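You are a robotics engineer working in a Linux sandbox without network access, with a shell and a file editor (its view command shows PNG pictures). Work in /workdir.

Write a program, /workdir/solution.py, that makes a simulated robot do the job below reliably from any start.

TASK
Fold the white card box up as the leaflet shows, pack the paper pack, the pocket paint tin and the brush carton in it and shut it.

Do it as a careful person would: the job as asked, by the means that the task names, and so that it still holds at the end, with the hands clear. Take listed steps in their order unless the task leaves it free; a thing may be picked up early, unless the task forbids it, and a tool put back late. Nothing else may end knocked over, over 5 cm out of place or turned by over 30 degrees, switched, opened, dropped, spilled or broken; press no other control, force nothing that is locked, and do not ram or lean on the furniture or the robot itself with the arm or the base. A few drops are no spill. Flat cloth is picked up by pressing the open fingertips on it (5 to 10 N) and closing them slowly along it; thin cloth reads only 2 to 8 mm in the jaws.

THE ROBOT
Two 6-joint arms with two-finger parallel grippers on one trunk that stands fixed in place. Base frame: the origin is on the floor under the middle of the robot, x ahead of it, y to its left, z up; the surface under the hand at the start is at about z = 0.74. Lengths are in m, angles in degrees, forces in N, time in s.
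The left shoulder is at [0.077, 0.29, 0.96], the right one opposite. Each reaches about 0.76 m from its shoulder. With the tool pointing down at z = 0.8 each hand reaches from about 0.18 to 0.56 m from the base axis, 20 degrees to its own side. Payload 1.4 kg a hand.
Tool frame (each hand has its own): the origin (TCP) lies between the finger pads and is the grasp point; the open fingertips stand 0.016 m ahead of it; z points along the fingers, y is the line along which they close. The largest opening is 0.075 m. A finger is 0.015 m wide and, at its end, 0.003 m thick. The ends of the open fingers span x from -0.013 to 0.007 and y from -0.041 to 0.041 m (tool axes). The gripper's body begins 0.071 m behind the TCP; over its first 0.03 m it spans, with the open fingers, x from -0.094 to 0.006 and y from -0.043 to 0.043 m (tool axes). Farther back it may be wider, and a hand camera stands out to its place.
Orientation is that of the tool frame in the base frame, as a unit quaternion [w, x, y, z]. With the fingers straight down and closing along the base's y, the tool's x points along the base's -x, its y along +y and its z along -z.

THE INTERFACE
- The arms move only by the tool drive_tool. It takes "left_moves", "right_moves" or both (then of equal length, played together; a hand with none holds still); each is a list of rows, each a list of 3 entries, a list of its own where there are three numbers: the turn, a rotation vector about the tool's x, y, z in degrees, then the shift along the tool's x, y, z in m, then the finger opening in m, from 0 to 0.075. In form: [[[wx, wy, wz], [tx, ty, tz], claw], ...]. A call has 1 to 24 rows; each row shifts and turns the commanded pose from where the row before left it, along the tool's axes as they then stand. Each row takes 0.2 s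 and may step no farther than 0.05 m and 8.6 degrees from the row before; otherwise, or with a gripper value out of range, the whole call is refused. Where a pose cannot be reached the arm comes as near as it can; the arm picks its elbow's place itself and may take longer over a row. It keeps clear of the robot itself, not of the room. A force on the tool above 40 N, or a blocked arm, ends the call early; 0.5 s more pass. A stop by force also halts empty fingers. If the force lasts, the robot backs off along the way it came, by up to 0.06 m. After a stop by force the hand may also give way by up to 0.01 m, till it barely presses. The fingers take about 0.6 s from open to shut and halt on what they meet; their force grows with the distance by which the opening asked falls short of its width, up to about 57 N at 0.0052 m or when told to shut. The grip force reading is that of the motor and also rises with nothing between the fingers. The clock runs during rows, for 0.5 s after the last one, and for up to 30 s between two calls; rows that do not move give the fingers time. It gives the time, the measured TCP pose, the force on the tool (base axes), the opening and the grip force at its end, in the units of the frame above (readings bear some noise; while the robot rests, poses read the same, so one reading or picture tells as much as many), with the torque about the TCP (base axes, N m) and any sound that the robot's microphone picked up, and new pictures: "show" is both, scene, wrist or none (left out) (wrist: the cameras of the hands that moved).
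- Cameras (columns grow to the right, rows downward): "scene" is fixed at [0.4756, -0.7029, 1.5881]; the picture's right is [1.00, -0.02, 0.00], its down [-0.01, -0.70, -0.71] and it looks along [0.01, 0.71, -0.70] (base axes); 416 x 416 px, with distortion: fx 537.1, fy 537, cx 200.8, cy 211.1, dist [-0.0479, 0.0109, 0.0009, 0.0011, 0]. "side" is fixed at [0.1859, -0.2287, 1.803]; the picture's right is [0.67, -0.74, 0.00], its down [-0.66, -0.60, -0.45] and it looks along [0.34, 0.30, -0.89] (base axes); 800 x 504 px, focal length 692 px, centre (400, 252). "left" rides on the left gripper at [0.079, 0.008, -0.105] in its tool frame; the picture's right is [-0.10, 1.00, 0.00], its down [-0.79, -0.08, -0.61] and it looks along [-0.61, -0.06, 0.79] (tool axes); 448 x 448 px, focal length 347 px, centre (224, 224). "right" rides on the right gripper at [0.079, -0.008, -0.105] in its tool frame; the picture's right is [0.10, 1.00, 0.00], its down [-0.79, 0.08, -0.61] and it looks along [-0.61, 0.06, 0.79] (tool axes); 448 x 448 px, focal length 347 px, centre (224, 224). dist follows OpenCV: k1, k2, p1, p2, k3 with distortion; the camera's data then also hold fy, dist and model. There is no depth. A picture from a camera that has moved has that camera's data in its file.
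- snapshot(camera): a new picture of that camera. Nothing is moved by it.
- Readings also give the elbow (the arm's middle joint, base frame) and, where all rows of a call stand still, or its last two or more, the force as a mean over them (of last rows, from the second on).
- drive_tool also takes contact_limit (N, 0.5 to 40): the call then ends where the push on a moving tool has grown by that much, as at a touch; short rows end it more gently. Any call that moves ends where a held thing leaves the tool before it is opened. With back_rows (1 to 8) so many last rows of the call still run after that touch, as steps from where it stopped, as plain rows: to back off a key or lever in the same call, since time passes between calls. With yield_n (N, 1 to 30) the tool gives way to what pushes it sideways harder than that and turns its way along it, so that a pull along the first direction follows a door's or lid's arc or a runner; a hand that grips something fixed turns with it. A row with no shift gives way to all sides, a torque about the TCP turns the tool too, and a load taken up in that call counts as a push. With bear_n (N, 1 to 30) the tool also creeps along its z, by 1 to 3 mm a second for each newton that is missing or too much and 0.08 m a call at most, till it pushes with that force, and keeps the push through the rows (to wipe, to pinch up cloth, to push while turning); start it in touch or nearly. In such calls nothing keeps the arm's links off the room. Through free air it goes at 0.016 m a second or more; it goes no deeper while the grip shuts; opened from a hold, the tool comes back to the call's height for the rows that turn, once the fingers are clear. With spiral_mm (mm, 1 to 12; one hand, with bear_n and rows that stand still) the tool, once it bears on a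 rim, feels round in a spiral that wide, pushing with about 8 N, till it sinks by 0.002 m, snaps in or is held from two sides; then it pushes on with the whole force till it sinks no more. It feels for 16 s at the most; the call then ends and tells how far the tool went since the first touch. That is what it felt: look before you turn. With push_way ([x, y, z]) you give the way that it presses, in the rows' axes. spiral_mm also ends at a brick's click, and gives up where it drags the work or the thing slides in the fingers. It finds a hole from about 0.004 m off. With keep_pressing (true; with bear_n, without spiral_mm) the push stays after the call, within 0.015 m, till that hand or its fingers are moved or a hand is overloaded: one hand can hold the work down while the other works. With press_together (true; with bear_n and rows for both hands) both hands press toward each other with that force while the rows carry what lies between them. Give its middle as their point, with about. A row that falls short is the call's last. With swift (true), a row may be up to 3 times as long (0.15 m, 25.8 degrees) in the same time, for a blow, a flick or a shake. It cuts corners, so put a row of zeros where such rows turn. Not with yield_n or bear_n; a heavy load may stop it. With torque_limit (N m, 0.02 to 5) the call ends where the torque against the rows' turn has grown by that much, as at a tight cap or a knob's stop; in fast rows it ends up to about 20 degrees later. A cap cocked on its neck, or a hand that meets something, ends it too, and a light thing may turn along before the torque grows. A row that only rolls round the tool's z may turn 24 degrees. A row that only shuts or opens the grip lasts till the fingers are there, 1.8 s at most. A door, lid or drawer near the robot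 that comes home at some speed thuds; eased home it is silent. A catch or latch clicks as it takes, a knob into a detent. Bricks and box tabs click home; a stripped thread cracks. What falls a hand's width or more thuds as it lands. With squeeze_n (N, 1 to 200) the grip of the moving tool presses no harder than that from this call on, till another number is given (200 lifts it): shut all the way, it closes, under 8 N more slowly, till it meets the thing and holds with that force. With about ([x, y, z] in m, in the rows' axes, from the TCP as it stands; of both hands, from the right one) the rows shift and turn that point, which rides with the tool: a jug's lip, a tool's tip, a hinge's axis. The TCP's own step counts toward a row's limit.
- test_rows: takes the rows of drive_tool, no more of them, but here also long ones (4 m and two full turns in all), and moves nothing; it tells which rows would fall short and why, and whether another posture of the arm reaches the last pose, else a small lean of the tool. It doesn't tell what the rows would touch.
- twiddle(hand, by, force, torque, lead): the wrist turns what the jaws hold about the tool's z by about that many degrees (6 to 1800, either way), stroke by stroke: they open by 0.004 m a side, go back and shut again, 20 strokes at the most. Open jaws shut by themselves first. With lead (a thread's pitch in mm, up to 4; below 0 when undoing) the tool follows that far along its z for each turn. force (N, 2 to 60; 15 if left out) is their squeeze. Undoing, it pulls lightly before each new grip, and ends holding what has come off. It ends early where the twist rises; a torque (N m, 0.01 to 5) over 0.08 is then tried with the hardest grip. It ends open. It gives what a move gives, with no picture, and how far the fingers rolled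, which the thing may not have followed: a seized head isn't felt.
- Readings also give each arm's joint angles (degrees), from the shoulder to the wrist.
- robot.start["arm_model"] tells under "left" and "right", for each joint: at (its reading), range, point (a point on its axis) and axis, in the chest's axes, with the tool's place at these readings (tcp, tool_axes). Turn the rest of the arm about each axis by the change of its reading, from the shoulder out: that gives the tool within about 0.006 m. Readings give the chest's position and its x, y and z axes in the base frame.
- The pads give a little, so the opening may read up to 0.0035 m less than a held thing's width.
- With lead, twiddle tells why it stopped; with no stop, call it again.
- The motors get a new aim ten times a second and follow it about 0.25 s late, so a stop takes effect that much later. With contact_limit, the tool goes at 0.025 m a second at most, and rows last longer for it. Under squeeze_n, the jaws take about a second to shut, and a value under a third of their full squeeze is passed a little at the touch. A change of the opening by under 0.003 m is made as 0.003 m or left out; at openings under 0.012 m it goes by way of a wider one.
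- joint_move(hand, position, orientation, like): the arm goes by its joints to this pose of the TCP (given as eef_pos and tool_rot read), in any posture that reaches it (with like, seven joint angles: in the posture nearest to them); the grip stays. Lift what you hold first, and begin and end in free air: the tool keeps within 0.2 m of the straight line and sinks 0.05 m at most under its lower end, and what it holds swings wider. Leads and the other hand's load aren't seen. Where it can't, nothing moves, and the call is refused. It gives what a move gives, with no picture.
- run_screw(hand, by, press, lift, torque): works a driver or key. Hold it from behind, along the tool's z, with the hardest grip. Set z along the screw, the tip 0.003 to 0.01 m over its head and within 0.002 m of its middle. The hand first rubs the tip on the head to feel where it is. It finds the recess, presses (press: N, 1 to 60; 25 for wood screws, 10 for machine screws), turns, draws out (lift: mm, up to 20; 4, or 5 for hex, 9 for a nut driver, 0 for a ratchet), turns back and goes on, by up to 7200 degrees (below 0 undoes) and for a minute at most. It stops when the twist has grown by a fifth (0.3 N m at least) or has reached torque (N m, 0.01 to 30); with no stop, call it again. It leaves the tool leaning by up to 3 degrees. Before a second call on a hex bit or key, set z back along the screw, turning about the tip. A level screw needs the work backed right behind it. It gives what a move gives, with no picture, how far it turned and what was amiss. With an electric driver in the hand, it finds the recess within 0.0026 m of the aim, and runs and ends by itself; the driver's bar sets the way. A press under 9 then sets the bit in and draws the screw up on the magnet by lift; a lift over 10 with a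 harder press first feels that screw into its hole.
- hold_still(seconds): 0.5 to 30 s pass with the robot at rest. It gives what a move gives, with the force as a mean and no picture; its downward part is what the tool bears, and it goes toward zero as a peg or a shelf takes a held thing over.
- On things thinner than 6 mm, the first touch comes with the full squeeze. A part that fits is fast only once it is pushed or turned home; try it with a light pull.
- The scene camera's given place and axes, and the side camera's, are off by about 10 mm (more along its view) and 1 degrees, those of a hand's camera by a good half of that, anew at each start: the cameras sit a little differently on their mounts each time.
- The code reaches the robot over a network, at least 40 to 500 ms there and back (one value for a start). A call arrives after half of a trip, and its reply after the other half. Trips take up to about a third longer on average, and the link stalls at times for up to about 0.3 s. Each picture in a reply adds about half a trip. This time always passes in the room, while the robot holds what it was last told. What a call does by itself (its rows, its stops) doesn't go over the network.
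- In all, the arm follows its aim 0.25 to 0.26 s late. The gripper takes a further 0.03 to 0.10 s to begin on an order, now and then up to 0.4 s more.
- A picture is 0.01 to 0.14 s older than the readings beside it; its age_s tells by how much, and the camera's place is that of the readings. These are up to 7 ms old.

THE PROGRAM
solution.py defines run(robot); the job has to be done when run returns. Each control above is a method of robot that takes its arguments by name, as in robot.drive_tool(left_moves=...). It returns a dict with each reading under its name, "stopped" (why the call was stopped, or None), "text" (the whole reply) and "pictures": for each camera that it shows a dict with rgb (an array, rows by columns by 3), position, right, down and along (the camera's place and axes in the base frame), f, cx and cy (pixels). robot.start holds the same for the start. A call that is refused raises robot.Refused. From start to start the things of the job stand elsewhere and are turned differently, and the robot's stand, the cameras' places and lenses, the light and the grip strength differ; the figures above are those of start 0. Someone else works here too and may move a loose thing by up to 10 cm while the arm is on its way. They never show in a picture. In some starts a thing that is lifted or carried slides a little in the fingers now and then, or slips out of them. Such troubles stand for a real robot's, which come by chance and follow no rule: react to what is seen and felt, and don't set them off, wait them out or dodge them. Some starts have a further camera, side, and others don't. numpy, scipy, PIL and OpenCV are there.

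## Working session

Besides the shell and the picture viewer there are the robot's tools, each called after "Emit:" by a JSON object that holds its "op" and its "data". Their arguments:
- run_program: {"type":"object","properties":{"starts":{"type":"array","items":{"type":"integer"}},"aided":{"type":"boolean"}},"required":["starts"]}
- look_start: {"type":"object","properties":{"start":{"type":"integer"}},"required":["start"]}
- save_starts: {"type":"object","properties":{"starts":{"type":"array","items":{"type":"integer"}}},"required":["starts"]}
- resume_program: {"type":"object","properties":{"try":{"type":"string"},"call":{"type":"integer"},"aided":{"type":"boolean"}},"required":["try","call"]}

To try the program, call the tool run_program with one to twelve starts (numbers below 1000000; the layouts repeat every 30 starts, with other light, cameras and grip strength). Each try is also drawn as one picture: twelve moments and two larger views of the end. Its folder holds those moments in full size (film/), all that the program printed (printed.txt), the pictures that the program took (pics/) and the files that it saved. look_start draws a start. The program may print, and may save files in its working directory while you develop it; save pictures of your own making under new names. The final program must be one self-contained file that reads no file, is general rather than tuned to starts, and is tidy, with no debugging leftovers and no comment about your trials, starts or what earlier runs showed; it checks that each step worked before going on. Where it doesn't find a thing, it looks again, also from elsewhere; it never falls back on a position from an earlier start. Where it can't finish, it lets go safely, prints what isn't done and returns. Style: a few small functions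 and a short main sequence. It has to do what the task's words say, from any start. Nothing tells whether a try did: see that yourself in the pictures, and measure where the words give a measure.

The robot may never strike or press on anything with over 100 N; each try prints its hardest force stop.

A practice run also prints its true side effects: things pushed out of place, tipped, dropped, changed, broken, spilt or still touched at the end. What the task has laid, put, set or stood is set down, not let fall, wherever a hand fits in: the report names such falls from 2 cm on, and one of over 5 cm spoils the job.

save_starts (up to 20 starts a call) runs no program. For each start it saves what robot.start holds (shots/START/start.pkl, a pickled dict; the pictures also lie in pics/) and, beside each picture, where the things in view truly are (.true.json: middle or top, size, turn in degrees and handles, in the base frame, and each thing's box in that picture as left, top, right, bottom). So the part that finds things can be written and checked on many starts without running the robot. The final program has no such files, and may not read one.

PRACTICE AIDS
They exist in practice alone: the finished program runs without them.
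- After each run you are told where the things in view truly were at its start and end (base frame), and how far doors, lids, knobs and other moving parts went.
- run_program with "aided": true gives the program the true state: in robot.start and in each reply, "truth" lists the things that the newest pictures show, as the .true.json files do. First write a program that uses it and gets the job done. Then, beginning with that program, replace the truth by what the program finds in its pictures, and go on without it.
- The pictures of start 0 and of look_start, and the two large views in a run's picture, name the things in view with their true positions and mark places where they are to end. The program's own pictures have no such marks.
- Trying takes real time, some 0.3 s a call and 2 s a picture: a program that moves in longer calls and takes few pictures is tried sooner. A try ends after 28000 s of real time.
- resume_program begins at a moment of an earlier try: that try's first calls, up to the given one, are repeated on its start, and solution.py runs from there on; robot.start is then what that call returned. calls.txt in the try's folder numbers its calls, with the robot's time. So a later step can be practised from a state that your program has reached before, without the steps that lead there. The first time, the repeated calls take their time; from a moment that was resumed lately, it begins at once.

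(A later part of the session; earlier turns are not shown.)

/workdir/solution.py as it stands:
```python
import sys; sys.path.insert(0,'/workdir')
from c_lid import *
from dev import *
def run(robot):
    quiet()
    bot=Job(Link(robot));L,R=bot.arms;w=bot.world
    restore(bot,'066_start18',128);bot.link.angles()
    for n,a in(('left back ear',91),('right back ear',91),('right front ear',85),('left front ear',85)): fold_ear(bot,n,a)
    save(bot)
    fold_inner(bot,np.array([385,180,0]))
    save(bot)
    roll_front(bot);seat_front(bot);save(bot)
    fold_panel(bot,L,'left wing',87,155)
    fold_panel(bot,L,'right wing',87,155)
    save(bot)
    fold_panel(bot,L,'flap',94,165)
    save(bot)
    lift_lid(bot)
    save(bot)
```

```bash
cd /workdir; grep -v 'prise\|pinched' runs/072_start18/log.txt | cut -c1-130
```

```text
  plan 45 [   0. -105.    3.] [ 0.01  0.71 -0.71]
136 see at 357 198 -0 
138 ear l(-87,117,26)F(1,-1,-8)g2 L=90 | 15 -1 -1 t0
140 turned l(-70,34,27)F(0,0,-1)g2 LB=157 | 15 -1 -1 t0
147 see LB 88/88 at 357 198 -1 
  plan 45 [ -60. -105.    3.] [ 0.01  0.82 -0.57]
154 see at 358 199 -0 
156 ear l(86,116,27)F(1,1,-4)g2 L=81 LB=88 R=90 | 15 -1 -1 t0
159 turned l(55,44,21)F(1,-1,-2)g2 front=-7 top=5 R=83 RB=152 | 8 9 4 t2
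166 see RB 85/86 at 359 205 1 
  plan 45 [ -60. -105.    3.] [-0.02  0.82 -0.57]
173 see at 359 205 1 
175 ear l(43,77,27)F(-0,0,-5)g2 front=-0 top=1 RB=85 | 15 -1 -0 t0
177 turned l(58,41,20)F(1,-1,-0)g2 RB=156 | 7 8 5 t0
184 see RB 91/91 at 356 211 4 
  plan 36 [ -60. -160.    3.] [ 0.59  0.57 -0.57]
  ! 186 right hand out of reach, approached as far as the arm can: row 18 (row 18: the arm would meet the robot's body; short by 0
```

```bash
cd /workdir && ls && wc -l c_*.py dev.py solution.py && cat c_arm.py
```

```text
__pycache__
apex.py
armfit.py
c_arm.py
c_box.py
c_fold.py
c_job.py
c_lid.py
c_roll.py
c_see.py
dev.py
fits.pkl
flat.py
lay.pkl
lib.py
mont.py
pics
refine.py
runs
shots
solution.py
start0
t2.py
t_ang.py
t_c.py
t_find.py
t_fric.py
t_guard.py
t_hand.py
t_ik.py
t_lay.py
t_lid.py
t_one.py
t_plan.py
t_plan2.py
t_plan3.py
t_plan4.py
t_reach.py
t_reloc.py
t_scan.py
t_top.py
v
  352 c_arm.py
  145 c_box.py
  305 c_fold.py
   91 c_job.py
   31 c_lid.py
   91 c_roll.py
  307 c_see.py
  120 dev.py
   19 solution.py
 1461 total
import itertools
import re

import cv2
import numpy as np
from scipy.ndimage import map_coordinates
from scipy.spatial.transform import Rotation

TABLE = 0.74
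OPEN = 0.075
TIP = np.array([0.002, 0.0, 0.016])      # middle of the fingertips in the tool frame
UP = np.array([0.0, 0.0, 1.0])
FREE = np.zeros(6)                       # force and torque of a hand that pushes on nothing


class Failed(Exception):
    """A step could not be completed."""


# ---------------------------------------------------------------- geometry

def unit(v):
    v = np.asarray(v, float)
    return v / np.linalg.norm(v)


def turn(rotvec):
    return cv2.Rodrigues(np.asarray(rotvec, float))[0]


def rotvec(R):
    return Rotation.from_matrix(R).as_rotvec()


def about(axis, degrees):
    return turn(unit(axis) * np.radians(degrees))


def yaw(degrees):
    return about(UP, degrees)


def sideways(degrees):
    return np.array([np.cos(np.radians(degrees)), np.sin(np.radians(degrees))])


def squared(R):
    u, _, vt = np.linalg.svd(np.asarray(R, float))
    return u @ vt


def wrap(degrees):
    return (degrees + 180.0) % 360.0 - 180.0


def cross(a, b):
    return a[..., [1, 2, 0]] * b[..., [2, 0, 1]] - a[..., [2, 0, 1]] * b[..., [1, 2, 0]]


def wrench(force, lever=(0, 0, 0)):
    return np.r_[force, np.cross(lever, force)]


def tool(blade, lean=0.0, toward=0.0):
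    """Fingers down with their slanted edge toward azimuth blade, tips then leaned toward an azimuth."""
    a = np.radians(toward)
    return about([np.sin(a), -np.cos(a), 0], lean) @ yaw(blade) @ np.diag([-1.0, 1.0, -1.0])


# ---------------------------------------------------------------- arms

class Arm:
    """Kinematics of one arm, with the errors of its joint readings and its friction."""

    JOINTS = [0, 1, 3, 4, 5, 6]
    LAG = np.array([0.33, 0.45, 0.8, 0.55, 0.65, 0.58])       # deg by which a moving joint trails
    DRAG = 0.085                                              # more of that at the shoulder, per N m
    STIFFNESS = np.array([80, 80, 80, 10, 10, 10.0])          # N m per rad
    # joint zeros and their drift with posture (deg), sag (deg per N m), camera turn (deg) and shift (mm)
    SPREAD = np.array([1.2, 1.5, 1.5, 2.0, 2.0, 1.5, 0.12, 0.12, 0.15, 0.25, 0.25, 0.25,
                       0.12, 0.2, 0.5, 0.6, 0.6, 0.6, 4.5, 4.5, 4.5])

    def __init__(self, start, name):
        model, chest = start["arm_model"][name], np.array(start["chest position"])
        self.name = name
        self.zero = np.array(model["at"])[self.JOINTS]
        self.low, self.high = np.array(model["range"])[self.JOINTS].T
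        self.low[2] = 22.0                   # a stretched elbow moves in jerks
        self.points = np.array(model["point"])[self.JOINTS] + chest
        self.axes = np.array([unit(model["axis"][j]) for j in self.JOINTS])
        self.home = squared(np.array(model["tool_axes"]).T)
        self.home_tip = np.array(model["tcp"]) + chest + self.home @ TIP
        self.error = np.zeros(len(self.SPREAD))
        self.q = self.zero.copy()
        self.read(start)
        self.command = self.forward(self.q)[:2]
        self.aim = self.q.copy()
        self.heading = np.zeros(6)
        self.opening = min(self.width, OPEN)
        self.push = FREE

    def forward(self, q):
        R, t, points, axes = np.eye(3), np.zeros(3), [], []
        for point, axis, angle in zip(self.points, self.axes, np.radians(q - self.zero)):
            points.append(R @ point + t)
            axes.append(R @ axis)
            step = turn(axis * angle)
            t, R = R @ (point - step @ point) + t, R @ step
        return R @ self.home_tip + t, R @ self.home, np.array(points), np.array(axes)

    def inverse(self, tip, R, q, lever=0.2):
        """Joint angles for a fingertip pose, and by how much they miss it; a turn counts as at this lever."""
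        for _ in range(50):
            p, S, points, axes = self.forward(q)
            miss = np.r_[tip - p, lever * rotvec(R @ S.T)]
            if np.abs(miss).max() < 2e-5:
                break
            J = np.r_[cross(axes, p - points).T, lever * axes.T]
            for _ in range(3):
                step = np.degrees(np.linalg.solve(J.T @ J + 2e-5 * np.eye(6), J.T @ miss))
                stuck = ((q <= self.low) & (step < 0)) | ((q >= self.high) & (step > 0))
                if not stuck.any():
                    break
                J = J * ~stuck
            moved = np.clip(q + step * min(1.0, 25 / (np.abs(step).max() + 1e-9)), self.low, self.high)
            if np.abs(moved - q).max() < 1e-3:
                break
            q = moved
        return q, np.linalg.norm(miss)

    def load(self, q):
        """Gravity torque on the shoulder, elbow and wrist."""
        _, R, points, axes = self.forward(q)
        masses = [(1.2, (points[1] + points[2]) / 2), (0.9, (points[2] + points[3]) / 2),
                  (0.45, points[4]), (1.0, points[5] + 0.05 * R[:, 2])]
        return np.array([sum(axes[j] @ cross(c - points[j], -9.8 * m * UP) for m, c in masses[j - 1:])
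                         for j in (1, 2, 3)])

    def bend(self, load, error=None):
        """True minus read joint angles."""
        error = self.error if error is None else error
        return error[:6] + error[6:12] + np.r_[0, error[12:15] * load, 0, 0]

    def true_pose(self, q):
        return self.forward(q + self.bend(self.load(q)))[:2]

    def limbs(self):
        """Balls (x, y, z, radius) that cover the arm."""
        tip, R, points, _ = self.forward(self.q + self.bend(self.load(self.q)))
        hand = [tip + R @ p for p in ([0, 0, -0.13], [0.08, 0, -0.12], [-0.065, 0, -0.1], [0, 0, -0.015])]
        rods = [(points[1], points[2], 0.05), (points[2], points[3], 0.05), (points[3], points[4], 0.055),
                (points[4], hand[0], 0.05), (hand[0], hand[1], 0.035), (hand[0], hand[2], 0.05),
                (hand[2], hand[3], 0.012 + self.width / 2)]
        return np.array([[*p, radius] for a, b, radius in rods for p in np.linspace(a, b, 6)])

    def hull(self, q):
        """Balls (x, y, z, radius) that the other arm has to keep out of."""
        tip, R, points, axes = self.forward(q)
        body, wrist = tip + R @ [-0.046, 0, -0.12], tip + R @ [-0.046, 0, -0.182]
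        shoulder, elbow, cuff = (points[j] + axes[j] * ((wrist - points[j]) @ axes[j]) for j in (1, 2, 3))
        rods = [(tip, tip + R @ [-0.03, 0, -0.08], 0.02), (body, wrist, 0.047), (wrist, cuff, 0.045),
                (wrist - 0.04 * axes[4], wrist + 0.04 * axes[4], 0.045), (cuff, elbow, 0.047), (elbow, shoulder, 0.045),
                (body, tip + R @ [0.095, 0, -0.115], 0.02)]
        return np.array([[*p, radius] for a, b, radius in rods for p in np.linspace(a, b, 7)])

    def solve(self, tip, R, near, lever=0.2):
        q, miss = self.inverse(tip, R, near + self.error[:6], lever)
        return q - self.bend(self.load(q)), miss

    def posture(self, tip, R):
        """Joint angles for a fingertip pose, found afresh, or None if it is out of reach."""
        out = tip - 0.2 * R[:, 2] - self.points[0]
        seed = np.array([np.degrees(np.arctan2(out[1], out[0])) * self.axes[0, 2], 45, 90, 45, 90, 0.0])
        S = self.forward(seed)[1]
        seed[5] = np.clip(np.degrees(rotvec(S.T @ R) @ S.T @ self.forward(seed)[3][5]), -110, 110)
        q, miss = self.solve(tip, R, seed)
        return q if miss < 0.0005 and np.all((q > self.low + 2) & (q < self.high - 2)) else None

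    def read(self, reply):
        angles = np.array(reply[self.name + "_joint angles"])[self.JOINTS]
        R = self.forward(angles)[1]
        self.q = self.inverse(np.array(reply[self.name + "_eef_pos"]) + R @ TIP, R, angles)[0]
        self.width = reply[self.name + "_grip_width"]
        self.grip = reply[self.name + "_grip_force"]

    @property
    def pose(self):
        return self.true_pose(self.q)

    @property
    def goal(self):
        return self.true_pose(self.aim)

    def track(self, waypoints, step, swing):
        """Joint angles, openings and pushes along straight lines through (tip, orientation, opening, push)."""
        (p, R), opening, push, q, out = self.goal, self.opening, self.push, self.aim, []
        for waypoint in waypoints:
            p1, R1, opening, push1 = (old if new is None else new for old, new in
                                      zip((p, R, opening, push), (*waypoint, None, None, None, None)))
            twist = rotvec(R.T @ R1)
            degrees = np.degrees(np.linalg.norm(twist)) + np.linalg.norm(self.give(q) @ (push1 - push))
            count = max(1, int(np.ceil(max(np.linalg.norm(p1 - p) / step, degrees / swing) - 1e-3)))
            for share in np.arange(1, count + 1) / count:
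                pose = p + (p1 - p) * share, R @ turn(twist * share)
                q, miss = self.solve(*pose, q)
                if miss > 0.001:
                    q, miss = self.solve(*pose, q, 0.02)
                    print('    at limit', self.name, np.round(q), round(miss, 4))
                    if miss > 0.008:
                        raise Failed(f"the {self.name} hand does not reach there")
                out.append((q, opening, push + (push1 - push) * share))
            p, R, push = p1, R1, np.array(push1, float)
        return out

    def give(self, q):
        """Degrees that each joint gives per unit of force and torque that the fingertips exert."""
        tip, _, points, axes = self.forward(q)
        return np.degrees(np.c_[cross(axes, tip - points), axes] / self.STIFFNESS[:, None])

    def compliance(self):
        """Metres that the fingertips give per newton."""
        tip, _, points, axes = self.forward(self.q)
        levers = cross(axes, tip - points)
        return levers.T @ (levers / self.STIFFNESS[:, None])

    def row(self, q, opening, push):
        """The next row toward joint angles q; each joint is led by its friction lag and by what it gives."""
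        self.heading = np.where(np.abs(q - self.aim) > 0.04, np.sign(q - self.aim), self.heading)
        lag = self.LAG + [0, self.DRAG * abs(self.load(q)[0]), 0, 0, 0, 0]
        self.sent = np.clip(q + lag * self.heading + self.give(q) @ push, self.low + 0.3, self.high - 0.3)
        p1, R1 = self.forward(self.sent)[:2]
        p, R = self.command
        twist, shift = np.degrees(rotvec(R.T @ R1)), R.T @ (p1 - R1 @ TIP - p + R @ TIP)
        twist *= min(1.0, 8.5 / (np.linalg.norm(twist) + 1e-9))
        shift *= min(1.0, 0.049 / (np.linalg.norm(shift) + 1e-9))
        R1 = R @ turn(np.radians(twist))
        self.command = (p - R @ TIP + R @ shift + R1 @ TIP, R1)
        self.aim, self.opening, self.push = q, float(np.clip(opening, 0.0, OPEN)), push
        return [twist.tolist(), shift.tolist(), self.opening]


def clearance(a, b):
    """The gap between two sets of balls."""
    return np.min(np.linalg.norm(a[:, None, :3] - b[:, :3], axis=2) - a[:, None, 3] - b[:, 3])


def hand_points(tip, R, opening):
    """Points on the outside of a hand, leaving out the last 15 mm of its fingers."""
    points = []
    for depth in (15, 22, 29, 36, 43, 50, 55, 59, 75, 90, 120):
        blade = np.interp(depth, [0, 28, 50, 55, 59], [10, 30, 52, 66, 98])
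        half = 500 * opening + 3 + 0.2 * depth if depth < 80 else 45
        points += [(-b, y, -depth) for b in np.linspace(-7, blade, 2 + int(blade / 9)) for y in (-half, half)]
    points += [(x, y, z) for x in (40, 65, 95) for y in (-18, 18) for z in (-105, -135)]
    return tip + np.array(points) @ R.T / 1000


def eased(q0, track):
    """The track with its last rows slowed down, so that the arm does not overshoot."""
    q1 = track[-1][0]
    q0 = track[-2][0] if len(track) > 1 else q0
    size = np.abs(q1 - q0).max()
    shares = [0.6, 0.9] if size > 2.0 else [0.75] if size > 0.8 else []
    return track[:-1] + [(q0 + share * (q1 - q0), *track[-1][1:]) for share in shares] + track[-1:]


class Robot:
    """Both arms, moved by the true poses of their fingertips."""

    def __init__(self, link):
        self.link = link
        self.left, self.right = Arm(link.start, "left"), Arm(link.start, "right")
        self.arms = (self.left, self.right)
        self.reply, self.clicks = link.start, 0

    def take(self, reply):
        self.reply = reply
        self.clicks += "".join(re.findall(r"heard:.*", reply["text"])).count("click")
        for arm in self.arms:
            arm.read(reply)

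    def play(self, tracks, holding=False, **options):
        """Send the tracks; False if the robot stopped or held an arm back. Card may slip out unless holding."""
        first, count = 0, max(map(len, tracks.values()))
        while first < count:
            last = min(first + 24, count)
            rows = {arm.name + "_moves": [arm.row(*track[min(k, len(track) - 1)]) for k in range(first, last)]
                    for arm, track in tracks.items()}
            self.take(self.link.drive_tool(**rows, **options))
            stop, first = self.reply["stopped"] or "", last
            if not stop and "out of reach" not in self.reply["text"]:
                continue
            for arm in self.arms if stop else tracks:
                arm.command, arm.heading = arm.forward(arm.q)[:2], np.zeros(6)
            pressing = {arm: [(arm.aim, arm.opening, arm.push)] * 3 for arm in self.arms
                        if arm not in tracks and arm.push.any()}
            if "left the tool" in stop and not holding:
                done = last - len(next(iter(rows.values()))) + int(re.search(r"row (\d+)", stop)[1])
                rest = {arm: [track[min(done, len(track)) - 1]] * 2 + track[done:] for arm, track in tracks.items()}
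                return self.play({**rest, **pressing}, **options)
            for arm in tracks:
                arm.aim, arm.push = arm.q, FREE
            if stop and pressing:
                self.play(pressing)
            return False
        return True

    def follow(self, paths, step=0.03, swing=6.0, **options):
        return self.play({arm: eased(arm.aim, arm.track(path, step, swing)) for arm, path in paths.items()}, **options)

    def move(self, arm, tip=None, R=None, opening=None, push=None, **options):
        return self.follow({arm: [(tip, R, opening, push)]}, **options)

    def guide(self, arm, path, spare=(3, 8), near=0.003, tries=3):
        """Follow a path pose by pose, adding some force (across, upright) while the fingertips lag behind."""
        extra, limit = np.zeros(3), np.array(spare)[[0, 0, 1]]
        for tip, R, opening, push in path:
            for _ in range(tries):
                if not self.move(arm, tip, R, opening, push + wrench(extra), step=0.008, swing=4):
                    return False
                miss = tip - arm.pose[0]
                extra = np.clip(extra + 0.6 * np.linalg.solve(arm.compliance(), miss), -limit, limit)
                if np.linalg.norm(miss) < near:
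                    break
            self.trace(arm, miss, extra)
        return np.linalg.norm(miss) < 2 * near

    def trace(self, arm, miss, extra):
        from dev import status
        status(self, 'miss %.0f %.0f' % (1000 * miss[1], 1000 * miss[2]), [arm])

    def retreat(self, arm, path):
        """Follow a path out of contact, going on with its last pose if the robot stops."""
        for _ in range(4):
            if self.follow({arm: path}, squeeze_n=200):
                return
            path = [(arm.goal[0] + 0.015 * UP, None, path[0][2]), path[-1]]
        raise Failed(f"the {arm.name} hand does not come free")

    def swing(self, arm, q, opening=None):
        """Go straight through the joint angles, in free air."""
        path = np.linspace(arm.aim, q, 12)
        poses = [arm.forward(step)[:2] for step in path]
        count = 1 + int(11 * max(max(np.linalg.norm(b[0] - a[0]) / 0.04, np.linalg.norm(rotvec(a[1].T @ b[1])) / 0.125)
                                 for a, b in zip(poses, poses[1:])))
        opening = arm.opening if opening is None else opening
        steps = np.linspace(arm.aim, q, count + 1)[1:]
        if not self.play({arm: eased(arm.aim, [(step, opening, FREE) for step in steps])}):
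            return False
        miss = np.clip(arm.pose[0] - arm.goal[0], -0.004, 0.004)
        arm.command = arm.command[0] + 0.25 * miss, arm.command[1]
        return True
```

```bash
cd /workdir && cat c_box.py c_see.py
```

```text
from c_arm import *

# ---------------------------------------------------------------- the box

CARD = 0.0028


def mirrored(corners):
    return [(-x, y) for x, y in corners[::-1]]


def whole(half):
    return half + mirrored(half)


def pair(name, parent, pivot, axis, corners):
    """A panel on the right of the blank and its twin on the left."""
    twin = parent.replace("right", "left")
    return {"right " + name: (parent, pivot, axis, corners),
            "left " + name: (twin, (-pivot[0], pivot[1]), (axis[0], -axis[1]), mirrored(corners))}


# Panels of the flat blank in mm, x across and y toward the lid: parent, point and axis of the crease, corners.
PANELS = {
    "base": (None, (0, 0), (1, 0), whole([(86.5, -76.5), (86.5, 76.5)])),
    **pair("side", "base", (86.5, 0), (0, -1), [(86.5, -73.2), (136.2, -73.2), (136.2, 73.2), (86.5, 73.2)]),
    **pair("front ear", "right side", (112, -73.2), (-1, 0),
           [(89.5, -132.1), (124.1, -132.1), (134.3, -112), (134.3, -73.2), (89.5, -73.2)]),
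    **pair("back ear", "right side", (112, 73.2), (1, 0),
           [(89.3, 73.2), (134.2, 73.2), (134.2, 111.4), (124.1, 131.4), (89.3, 131.4)]),
    "front": ("base", (0, -76.5), (-1, 0), whole([(87.5, -126.6), (87.3, -76.5)])),
    "top": ("front", (0, -126.6), (-1, 0), whole([(83.4, -133.5), (83.4, -126.6)])),
    "inner": ("top", (0, -133.5), (-1, 0),
              whole([(31, -180.2), (32, -183.2), (62, -183.2), (63, -180.2), (80.6, -180.2), (83.3, -133.5)])),
    "back": ("base", (0, 76.5), (1, 0), whole([(86.2, 76.5), (86.2, 126.5)])),
    "lid": ("back", (0, 126.5), (1, 0), whole([(82.1, 126.5), (82.1, 269.6)])),
    **pair("wing", "lid", (82.1, 198), (0, -1), [(82.1, 132.7), (90.5, 136.2), (99.2, 141.8), (108.7, 153.2),
                                                  (116.6, 166.6), (123, 180.1), (122.7, 246.9), (82.1, 263.1)]),
    "flap": ("lid", (0, 269.6), (1, 0), whole([(76.3, 269.6), (64.3, 311)])),
}
SLOT = [(29, -71.2), (29, -66.9), (65, -66.9), (65, -71.2)]
NAMES = list(PANELS)


class Blank:
    """The shape of the blank: a map of its panels and points along their edges."""

    SCALE, MARGIN = 2000, 0.33

    def __init__(self):
        size = int(2 * self.MARGIN * self.SCALE)
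        self.map = np.full((size, size), -1, np.int16)
        outlines = [(k, PANELS[name][3]) for k, name in enumerate(NAMES)] + [(0, SLOT), (0, mirrored(SLOT))]
        for n, (k, corners) in enumerate(outlines):
            cv2.fillPoly(self.map, [self.cell(np.array(corners) / 1000)], k if n < len(NAMES) else -1)
        points, normals, owners = [], [], []
        for k, corners in outlines:
            for a, b in zip(np.array(corners), np.roll(corners, -1, axis=0)):
                length = np.linalg.norm(b - a)
                count = int(length / 4.2)
                for along in 1.5 + (np.arange(count) + 0.5) / max(count, 1) * (length - 3):
                    points.append([*(a + (b - a) * along / length) / 1000, 0])
                    normals.append([(b - a)[1] / length, (a - b)[0] / length, 0])
                    owners.append(k)
        self.points, self.normals, self.owners = np.array(points), np.array(normals), np.array(owners)
        beyond = self.panel_at(self.points + 0.0012 * self.normals)
        self.crease = np.where(beyond < 0, -1, np.maximum(beyond, self.owners))
        self.carries = np.eye(len(NAMES), dtype=bool)
        for k, name in enumerate(NAMES[1:], 1):
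            self.carries[:, k] |= self.carries[:, NAMES.index(PANELS[name][0])]

    def cell(self, points):
        return np.clip(np.rint((points[..., :2] + self.MARGIN) * self.SCALE), 0, len(self.map) - 1).astype(np.int32)

    def panel_at(self, points):
        cells = self.cell(points)
        return self.map[cells[..., 1], cells[..., 0]]


BLANK = Blank()


class Box:
    """The box at a place (x, y in mm, yaw) with its creases at given angles."""

    def __init__(self, place, angles):
        self.centre, self.axes = np.array([place[0] / 1000, place[1] / 1000, TABLE]), yaw(place[2])
        self.yaw, self.angles = place[2], np.array(angles, float)
        turns, shifts = [self.axes], [self.centre + CARD / 2 * UP]
        pivots, hinges = [self.centre], [UP]
        for name, angle in zip(NAMES[1:], self.angles[1:]):
            parent, pivot, axis, _ = PANELS[name]
            R, t = turns[NAMES.index(parent)], shifts[NAMES.index(parent)]
            pivots.append(R @ [pivot[0] / 1000, pivot[1] / 1000, 0] + t)
            hinges.append(R @ [*axis, 0])
            turns.append(R @ about([*axis, 0], angle))
            shifts.append(pivots[-1] - turns[-1] @ [pivot[0] / 1000, pivot[1] / 1000, 0])
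        self.turns, self.shifts, self.pivots, self.hinges = map(np.array, (turns, shifts, pivots, hinges))

    def __getitem__(self, name):
        return self.angles[NAMES.index(name)]

    def at(self, x, y, z=0.0):
        """A point given in mm in the box's axes, above the table."""
        return self.centre + self.axes @ [x, y, z] / 1000

    def local(self, point):
        return 1000 * self.axes.T @ (point - self.centre)

    def surface(self):
        """Points all over the panels."""
        grid = np.stack(np.meshgrid(np.arange(-0.135, 0.14, 0.006), np.arange(-0.183, 0.315, 0.006), [0.0]), axis=-1)
        points = np.r_[grid[BLANK.panel_at(grid) >= 0], BLANK.points]
        owners = np.r_[BLANK.panel_at(points[:-len(BLANK.points)]), BLANK.owners]
        return np.einsum("nij,nj->ni", self.turns[owners], points) + self.shifts[owners]

    def first_hit(self, origin, rays, before=np.inf):
        """The panel that each ray meets first, or -1."""
        local = np.einsum("kji,nj->kni", self.turns, rays)
        start = np.einsum("kji,kj->ki", self.turns, origin - self.shifts)[:, None]
        reach = -start[..., 2] / np.where(np.abs(local[..., 2]) < 1e-9, 1e-9, local[..., 2])
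        met = BLANK.panel_at(start + reach[..., None] * local) == np.arange(len(NAMES))[:, None]
        reach = np.where(met & (reach > 0) & (reach < before), reach, np.inf)
        return np.where(np.isfinite(reach.min(0)), reach.argmin(0), -1)

    def edges(self, camera, unsure=()):
        """Edge points that a camera sees: place, direction, panel, and whether the picture darkens beyond them."""
        use = (BLANK.crease < 0) | (self.angles[BLANK.crease] > 30)
        use &= ~BLANK.carries[[NAMES.index(name) for name in unsure]].any(0)[BLANK.owners]
        face = np.repeat([[1], [-1]], use.sum(), axis=0)
        use = np.tile(np.nonzero(use)[0], 2)
        owners, eye = BLANK.owners[use], camera.position
        R = self.turns[owners]
        rays = np.einsum("nij,nj->ni", R, BLANK.points[use]) + self.shifts[owners] - eye
        outward, normal = np.einsum("nij,nj->ni", R, BLANK.normals[use]), face * R[:, :, 2]
        points, along, depth = eye + rays + normal * CARD / 2, cross(normal, outward), np.linalg.norm(rays, axis=1)
        aside = cross(rays, along)
        aside *= 0.0015 / np.linalg.norm(aside, axis=1, keepdims=True)
        cut = (BLANK.crease[use] < 0) & (-np.sum(outward * rays, axis=1) * CARD * camera.focal[0] > 3 * depth ** 2)
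        seen = camera.sees(points)
        cut, plain = seen & cut, seen & ~cut & (np.sum(normal * rays, axis=1) < -0.08 * depth)
        cut[cut] = (self.first_hit(eye, rays[cut], 0.98) < 0) & (self.first_hit(eye, (rays - 2 * aside)[cut]) >= 0)
        plain[plain] = self.first_hit(eye, (rays - 0.002 * outward)[plain]) == owners[plain]
        seen = cut | plain
        return points[seen], along[seen], owners[seen], cut[seen] | (self.first_hit(eye, (rays + aside)[seen]) < 0)
from c_box import *

# ---------------------------------------------------------------- pictures

APEX = np.array([[0.004, -0.0392, 0.0], [0.004, 0.0392, 0.0]])    # corners of the open fingers, from TIP


class Picture:
    """One picture with its camera; the camera's pose follows the calibration."""

    def __init__(self, name, data, robot):
        self.name, self.rgb = name, np.asarray(data["rgb"])
        self.focal = np.array([data["f"], data.get("fy", data["f"])])
        self.middle = np.array([data["cx"], data["cy"]]) - 0.5
        self.dist = np.zeros(5) if data.get("dist") is None else np.array(data["dist"], float)
        self.given = squared([data["right"], data["down"], data["along"]]), np.array(data["position"], float)
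        self.axes, self.position = self.given
        self.arm = getattr(robot, name, None)
        self.limbs = np.concatenate([arm.limbs() for arm in robot.arms if arm is not self.arm])
        logs = np.log(cv2.GaussianBlur(self.rgb.astype(np.float32), (0, 0), 0.6) + 12)
        self.white = logs.mean(2) - 1.5 * np.maximum(0, cv2.blur(logs[..., 1] - logs[..., 0], (2, 2)))
        self.hidden = np.zeros(self.white.shape, bool)
        if self.arm:
            self.q, self.load = self.arm.q, self.arm.load(self.arm.q)
            tip, R = self.arm.forward(self.q)[:2]
            self.given = self.given[0] @ R, R.T @ (self.given[1] - tip)
            self.hidden = self.gripper()

    def gripper(self):
        """Pixels that the hand's own dark gripper covers."""
        value = cv2.blur(self.rgb.max(2), (3, 3))
        dark = (value < np.median(value[400:]) + 32).astype(np.uint8)
        dark[:135], dark[385:] = 0, 1
        _, labels = cv2.connectedComponents(cv2.morphologyEx(dark, cv2.MORPH_OPEN, np.ones((3, 3))))
        return cv2.dilate((labels == labels[-1, 0]).astype(np.uint8), np.ones((13, 13))) > 0

    def mount(self, error):
        """The camera's axes and place with their errors (a turn in degrees and a shift in mm, in its own axes)."""
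        axes, position = self.given
        return turn(np.radians(error[:3])).T @ axes, position + axes.T @ error[3:] / 1000

    def calibrate(self, error):
        """Set the camera's pose; gives its turn and shift per unit of each error."""
        axes, position = self.mount(error[-6:])
        spins, shifts = np.zeros((0, 3)), np.zeros((0, 3))
        if self.arm:
            tip, R, points, joints = self.arm.forward(self.q + self.arm.bend(self.load, error))
            axes, position = axes @ R.T, tip + R @ position
            rates = np.radians(np.r_[np.eye(6), np.eye(6), np.eye(6)[1:4] * self.load[:, None]])
            spins, shifts = rates @ joints, rates @ cross(joints, position - points)
        self.axes, self.position = axes, position
        return np.r_[spins, np.radians(axes), np.zeros((3, 3))], np.r_[shifts, np.zeros((3, 3)), axes / 1000]

    def project(self, points):
        local = (points - self.position) @ self.axes.T
        flat = np.clip(local[..., :2] / np.maximum(local[..., 2:], 0.01), -2, 2)
        (k1, k2, p1, p2, k3), x, y = self.dist, flat[..., 0], flat[..., 1]
        r2 = x * x + y * y
        flat = flat * (1 + r2 * (k1 + r2 * (k2 + r2 * k3)))[..., None] + np.stack(
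            [2 * p1 * x * y + p2 * (r2 + 2 * x * x), p1 * (r2 + 2 * y * y) + 2 * p2 * x * y], axis=-1)
        return flat * self.focal + self.middle

    def slopes(self, points):
        """Pixels per metre that the points move."""
        return np.stack([self.project(points + 1e-4 * e) - self.project(points - 1e-4 * e)
                         for e in np.eye(3)], axis=-1) / 2e-4

    def sees(self, points):
        """Which points lie in the picture and behind no arm."""
        pixels = np.rint(self.project(points)).astype(int)
        rays = points - self.position
        depth = np.linalg.norm(rays, axis=1)
        seen = np.all((pixels > 3) & (pixels < np.array(self.white.shape[::-1]) - 4), axis=1)
        seen &= rays @ self.axes[2] > 0.6 * depth
        seen[seen] = ~self.hidden[pixels[seen, 1], pixels[seen, 0]]
        balls = self.limbs[:, :3] - self.position
        along = (rays / depth[:, None]) @ balls.T
        blocked = (np.sum(balls ** 2, axis=1) - along ** 2 < self.limbs[:, 3] ** 2) & (along > 0)
        return seen & ~np.any(blocked & (along < depth[:, None] + 0.02), axis=1)

    def gradient(self, blur):
        """Directions of the picture's edges, of unit length where they are distinct."""
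        smooth = cv2.GaussianBlur(self.white, (0, 0), blur)
        slope = np.dstack([cv2.Sobel(smooth, -1, 1, 0), cv2.Sobel(smooth, -1, 0, 1)]) / 8
        size = np.linalg.norm(slope, axis=2, keepdims=True)
        return slope / np.maximum(size, 0.1 / blur) * ~self.hidden[..., None]

    def normals(self, points, along):
        """Pixels of edge points, and the edges' outward normals there."""
        pixels = self.project(points)
        tangent = self.project(points + 1e-4 * along) - pixels
        return pixels, tangent[:, ::-1] * [-1, 1] / np.linalg.norm(tangent, axis=1, keepdims=True)

    def nearest_edges(self, pixels, normals, free, reach):
        """How far along its normal each point has an edge, and whether it has one."""
        steps = np.arange(-reach - 1.5, reach + 1.6, 0.5)
        values = 0
        for side in (-1.2, 0, 1.2):
            spots = (pixels + side * normals[:, ::-1] * [1, -1])[:, None] + steps[:, None] * normals[:, None]
            values = values + map_coordinates(self.white, [spots[..., 1], spots[..., 0]], order=1, mode="nearest") / 3
        values = np.exp(values)
        drop = (values[:, :-4] - values[:, 4:]) / values.max(1, keepdims=True)
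        drop, steps = np.where(free[:, None], drop, np.abs(drop)), steps[2:-2]
        peaks = (drop[:, 1:-1] >= drop[:, :-2]) & (drop[:, 1:-1] > drop[:, 2:])
        best = np.argmax(peaks * np.minimum(drop[:, 1:-1], 0.3 + 0.1 * drop[:, 1:-1])
                         * np.exp(-0.5 * (steps[1:-1] / reach) ** 2), axis=1)
        rows = np.arange(len(best))
        a, b, c = drop[rows, best], drop[rows, best + 1], drop[rows, best + 2]
        offsets = steps[best + 1] + 0.25 * (a - c) / np.minimum(a - 2 * b + c, -1e-9)
        return offsets, peaks[rows, best] & (b > 0.05)


def lookup(image, pixels):
    size = np.array(image.shape[1::-1])
    cells = np.clip(np.rint(pixels).astype(int), 0, size - 1)
    return image[cells[..., 1], cells[..., 0]] * np.all((pixels >= 0) & (pixels < size), axis=-1)[..., None]


def fingertips(pictures):
    """Pixels of the two open fingertips, from pictures with changing backgrounds."""
    value = np.max([cv2.blur(picture.rgb.max(2), (2, 2), anchor=(0, 0)) for picture in pictures], axis=0).astype(float)
    tips = []
    for first in (80, 260):
        window = value[135:265, first:first + 115]
        dark = np.percentile(window[-20:], 5)
        level = dark + 0.45 * (np.percentile(window[:70], 30) - dark)
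        _, labels = cv2.connectedComponents((window < level).astype(np.uint8))
        rows, columns = np.nonzero(labels == np.bincount(labels[-1], labels[-1] > 0).argmax())
        tips.append([first + 0.5 + columns[rows < rows.min() + 4].mean(), 135 + np.sort(rows)[2]])
    return np.array(tips)


# ---------------------------------------------------------------- estimation

class World:
    """Kalman filter over the errors of arms and cameras, the place of the box and its crease angles."""

    PARTS = {"left": slice(0, 21), "right": slice(21, 42), "scene": slice(42, 48), "side": slice(48, 54)}
    PLACE, ANGLES = slice(54, 57), slice(57, 57 + len(NAMES))

    def __init__(self, robot):
        self.robot = robot
        fixed = [0.8, 0.8, 0.8, 8, 8, 15]
        spread = np.r_[Arm.SPREAD, Arm.SPREAD, fixed, fixed, 30, 30, 5, np.full(len(NAMES), 0.01)]
        self.state, self.cover = np.zeros(len(spread)), np.diag(spread ** 2)
        self.publish(self.state)

    def publish(self, state):
        self.state = state
        self.box = Box(state[self.PLACE], state[self.ANGLES])
        for arm in self.robot.arms:
            arm.error = state[self.PARTS[arm.name]]

    def reset(self, indices, values, spread):
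        """Forget what is known about some numbers of the state."""
        indices, state = np.arange(len(self.state))[indices], self.state.copy()
        self.cover[indices, :] = self.cover[:, indices] = 0
        self.cover[indices, indices], state[indices] = np.square(spread), values
        self.publish(state)

    def loosen(self, distance, degrees):
        """The box may have slid, and its folds may have shifted."""
        spread = np.zeros(len(self.state))
        spread[self.PLACE], spread[self.ANGLES] = (distance, distance, degrees), 1.5 * (self.box.angles > 8)
        self.cover = self.cover + np.diag(spread ** 2)

    def expect(self, name, angle, spread=4.0):
        self.reset([self.ANGLES.start + NAMES.index(name)], angle, spread)

    def linearise(self, picture, state, unsure=()):
        """Visible edge points of the box in a picture, and how their pixels change with the state."""
        box, part = Box(state[self.PLACE], state[self.ANGLES]), self.PARTS[picture.name]
        spins, shifts = picture.calibrate(state[part])
        points, along, owners, free = box.edges(picture, unsure)
        motion = np.zeros((len(points), len(state), 3))
        motion[:, part] = -shifts - cross(spins[None], (points - picture.position)[:, None])
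        motion[:, self.ANGLES] = np.radians(cross(box.hinges[None], points[:, None] - box.pivots))
        motion[:, self.ANGLES] *= BLANK.carries.T[owners][..., None]
        motion[:, self.PLACE] = np.eye(3) / 1000
        motion[:, self.PLACE.stop - 1] = motion[:, self.ANGLES.start]
        depth = np.linalg.norm(points - picture.position, axis=1)
        noise = np.hypot(1.8, 0.0012 * picture.focal[0] / depth) * np.where(free, 1.0, 1.5)
        return (*picture.normals(points, along), free, noise, picture.slopes(points) @ motion.transpose(0, 2, 1))

    def search(self, picture, unsure):
        """The state that fits best on a coarse grid over the three least certain directions."""
        pixels, normals, free, _, J = (part[::2] for part in self.linearise(picture, self.state, unsure))
        root = np.linalg.cholesky(self.cover)
        _, sizes, ways = np.linalg.svd(J.reshape(-1, len(root)) @ root / np.sqrt(len(pixels)), full_matrices=False)
        if sizes[0] < 2:
            return self.state
        pitch = max(2.0, np.prod(sizes[:3]) ** (1 / 3) / 3.5)
        grid = np.stack(np.meshgrid(*[np.arange(-int(3 * size / pitch), int(3 * size / pitch) + 1) * pitch / size
                                      for size in sizes[:3]]), axis=-1).reshape(-1, 3)
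        grid = grid[np.sum(grid ** 2, axis=1) < 10]
        moves = root @ ways[:3].T
        match = -np.sum(lookup(picture.gradient(0.7 * pitch), pixels + np.einsum("nik,gk->gni", J @ moves, grid))
                        * normals, axis=-1)
        score = np.where(free, match * np.abs(match), 0.4 * match ** 2).sum(1) - 0.5 * np.sum(grid ** 2, axis=1)
        return self.state + moves @ grid[np.argmax(score)]

    def observe(self, picture, unsure=()):
        """Fit the box's edges to a picture; gives the share of its outline that was found."""
        if picture.arm:
            first = self.PARTS[picture.name].start
            self.reset(slice(first + 6, first + 12), 0.0, Arm.SPREAD[6:12])
        if len(self.linearise(picture, self.state, unsure)[0]) < 25:
            return 0.0
        state, known = self.search(picture, unsure), np.linalg.inv(self.cover)
        for reach in (12, 8, 6, 4, 3, 2.5):
            reach *= 1.0 if picture.arm else 0.6
            pixels, normals, free, noise, J = self.linearise(picture, state, unsure)
            offsets, found = picture.nearest_edges(pixels, normals, free, reach)
            J, step = np.einsum("ni,nik->nk", normals, J), np.zeros(len(state))
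            for _ in range(4):
                misses = np.where(found, offsets, 99) - J @ step
                weights = found / (noise * (1 + (misses / (0.3 * reach + 0.3)) ** 2)) ** 2
                total = known + J.T @ (J * weights[:, None])
                step = np.linalg.solve(total, J.T @ (weights * offsets * found) + known @ (self.state - state))
            state = state + step
        share = np.sum(free & (np.abs(misses) < 1.5)) / max(np.sum(free), 15)
        surprise = (state - self.state) @ known @ (state - self.state)
        self.last = share, surprise, len(free)
        if share > 0.4 and surprise < 80:
            self.cover = np.linalg.inv(total)
            self.cover = (self.cover + self.cover.T) / 2
            self.publish(state)
            return share
        return 0.0

    def relocate(self, pictures, unsure):
        """Fit the box's place, searching farther afield until the pictures agree with it."""
        state, cover, fits = self.state, self.cover, []
        for slid, order in itertools.product(((7, 1.5), (20, 5), (45, 10)), (1, -1)):
            self.state, self.cover = state, cover.copy()
            self.loosen(*slid)
            shares = [self.observe(picture, unsure) for picture in pictures[::order]][::order]
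            fits.append((self.match(pictures, [{}], unsure)[0] + 10 * shares[0], -len(fits), self.state, self.cover, shares))
            if shares[0] > 0.75 and min(shares) > 0.5:
                break
        _, _, state, self.cover, shares = max(fits)
        self.publish(state)
        return shares

    def match(self, pictures, choices, unsure=()):
        """How well the pictures agree with each choice of crease angles."""
        scores = np.zeros(len(choices))
        for picture in pictures:
            picture.calibrate(self.state[self.PARTS[picture.name]])
            gradient = picture.gradient(2.2 if picture.arm else 1.2)
            for k, choice in enumerate(choices):
                box = Box(self.state[self.PLACE], [choice.get(name, self.box[name]) for name in NAMES])
                points, along, _, free = box.edges(picture, unsure)
                if len(points):
                    pixels, normals = picture.normals(points, along)
                    fit = -np.sum(lookup(gradient, pixels) * normals, axis=1)
                    scores[k] += np.where(free, np.maximum(fit, 0) ** 2 - 0.4, 0.6 * (fit ** 2 - 0.12)).sum()
        return scores

    def scan(self, pictures, name):
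        """Find the angle of a crease, trusting the pictures more than what was expected."""
        index, angles = self.ANGLES.start + NAMES.index(name), np.r_[0:54:3, 54:122:1.5]
        surprise = (angles - self.state[index]) ** 2 / (self.cover[index, index] + 1)
        scores = self.match(pictures, [{name: angle} for angle in angles]) - 4 * np.log1p(surprise / 4)
        self.expect(name, angles[np.argmax(scores)], 3.0)

    def observe_fingertips(self, pictures):
        """Tie a hand's camera to its fingertips."""
        picture, seen = pictures[0], fingertips(pictures)
        last = self.PARTS[picture.name].stop

        def pixels(error):
            picture.axes, picture.position = picture.mount(error)
            return picture.project(APEX).ravel()

        error = self.state[last - 6:last]
        H = np.zeros((4, len(self.state)))
        H[:, last - 6:last] = np.array([(pixels(error + 0.01 * e) - pixels(error)) / 0.01 for e in np.eye(6)]).T
        gain = self.cover @ H.T @ np.linalg.inv(H @ self.cover @ H.T + 0.5 * np.eye(4))
        self.cover = self.cover - gain @ H @ self.cover
        self.publish(self.state + gain @ (seen.ravel() - pixels(error)))

    def find_blank(self, pictures):
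        """Look for the flat blank all over the table."""
        cell, half = 0.004, 82
        grid = np.stack(np.meshgrid(np.arange(-0.1, 1.0, cell), np.arange(-0.55, 0.8, cell), [TABLE + CARD],
                                    indexing="ij"), axis=-1)[:, :, 0]
        slopes = []
        for picture in pictures:
            picture.calibrate(self.state[self.PARTS[picture.name]])
            view = cv2.remap(picture.white, picture.project(grid).astype(np.float32), None, cv2.INTER_LINEAR)
            view = cv2.GaussianBlur(view, (0, 0), 1.3)
            slope = np.dstack([cv2.Sobel(view, -1, 0, 1), cv2.Sobel(view, -1, 1, 0)]) / 8
            slope /= np.maximum(np.linalg.norm(slope, axis=2, keepdims=True), 0.06)
            slopes.append(slope * picture.sees(grid.reshape(-1, 3)).reshape(grid.shape[:2])[..., None])
        outer = BLANK.panel_at(BLANK.points + 0.006 * BLANK.normals) < 0
        best = (-np.inf,)
        for angle in range(-180, 180, 3):
            cells = np.rint(BLANK.points[outer] @ yaw(angle)[:2].T / cell).astype(int) + half
            pattern = np.zeros((2 * half + 1, 2 * half + 1, 2), np.float32)
            np.add.at(pattern, tuple(cells.T), -BLANK.normals[outer] @ yaw(angle)[:2].T)
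            scores = [cv2.matchTemplate(slope, pattern, cv2.TM_CCORR) for slope in slopes]
            score = sum(0.2 * s + 0.8 * cv2.dilate(s, np.ones((7, 7))) for s in scores)
            i, j = np.unravel_index(score.argmax(), score.shape)
            best = max(best, (score[i, j], *1000 * grid[i + half, j + half, :2], angle))
        self.reset(self.PLACE, best[1:], [20, 20, 3])
        return sum(self.observe(picture) for picture in pictures) > 0
```

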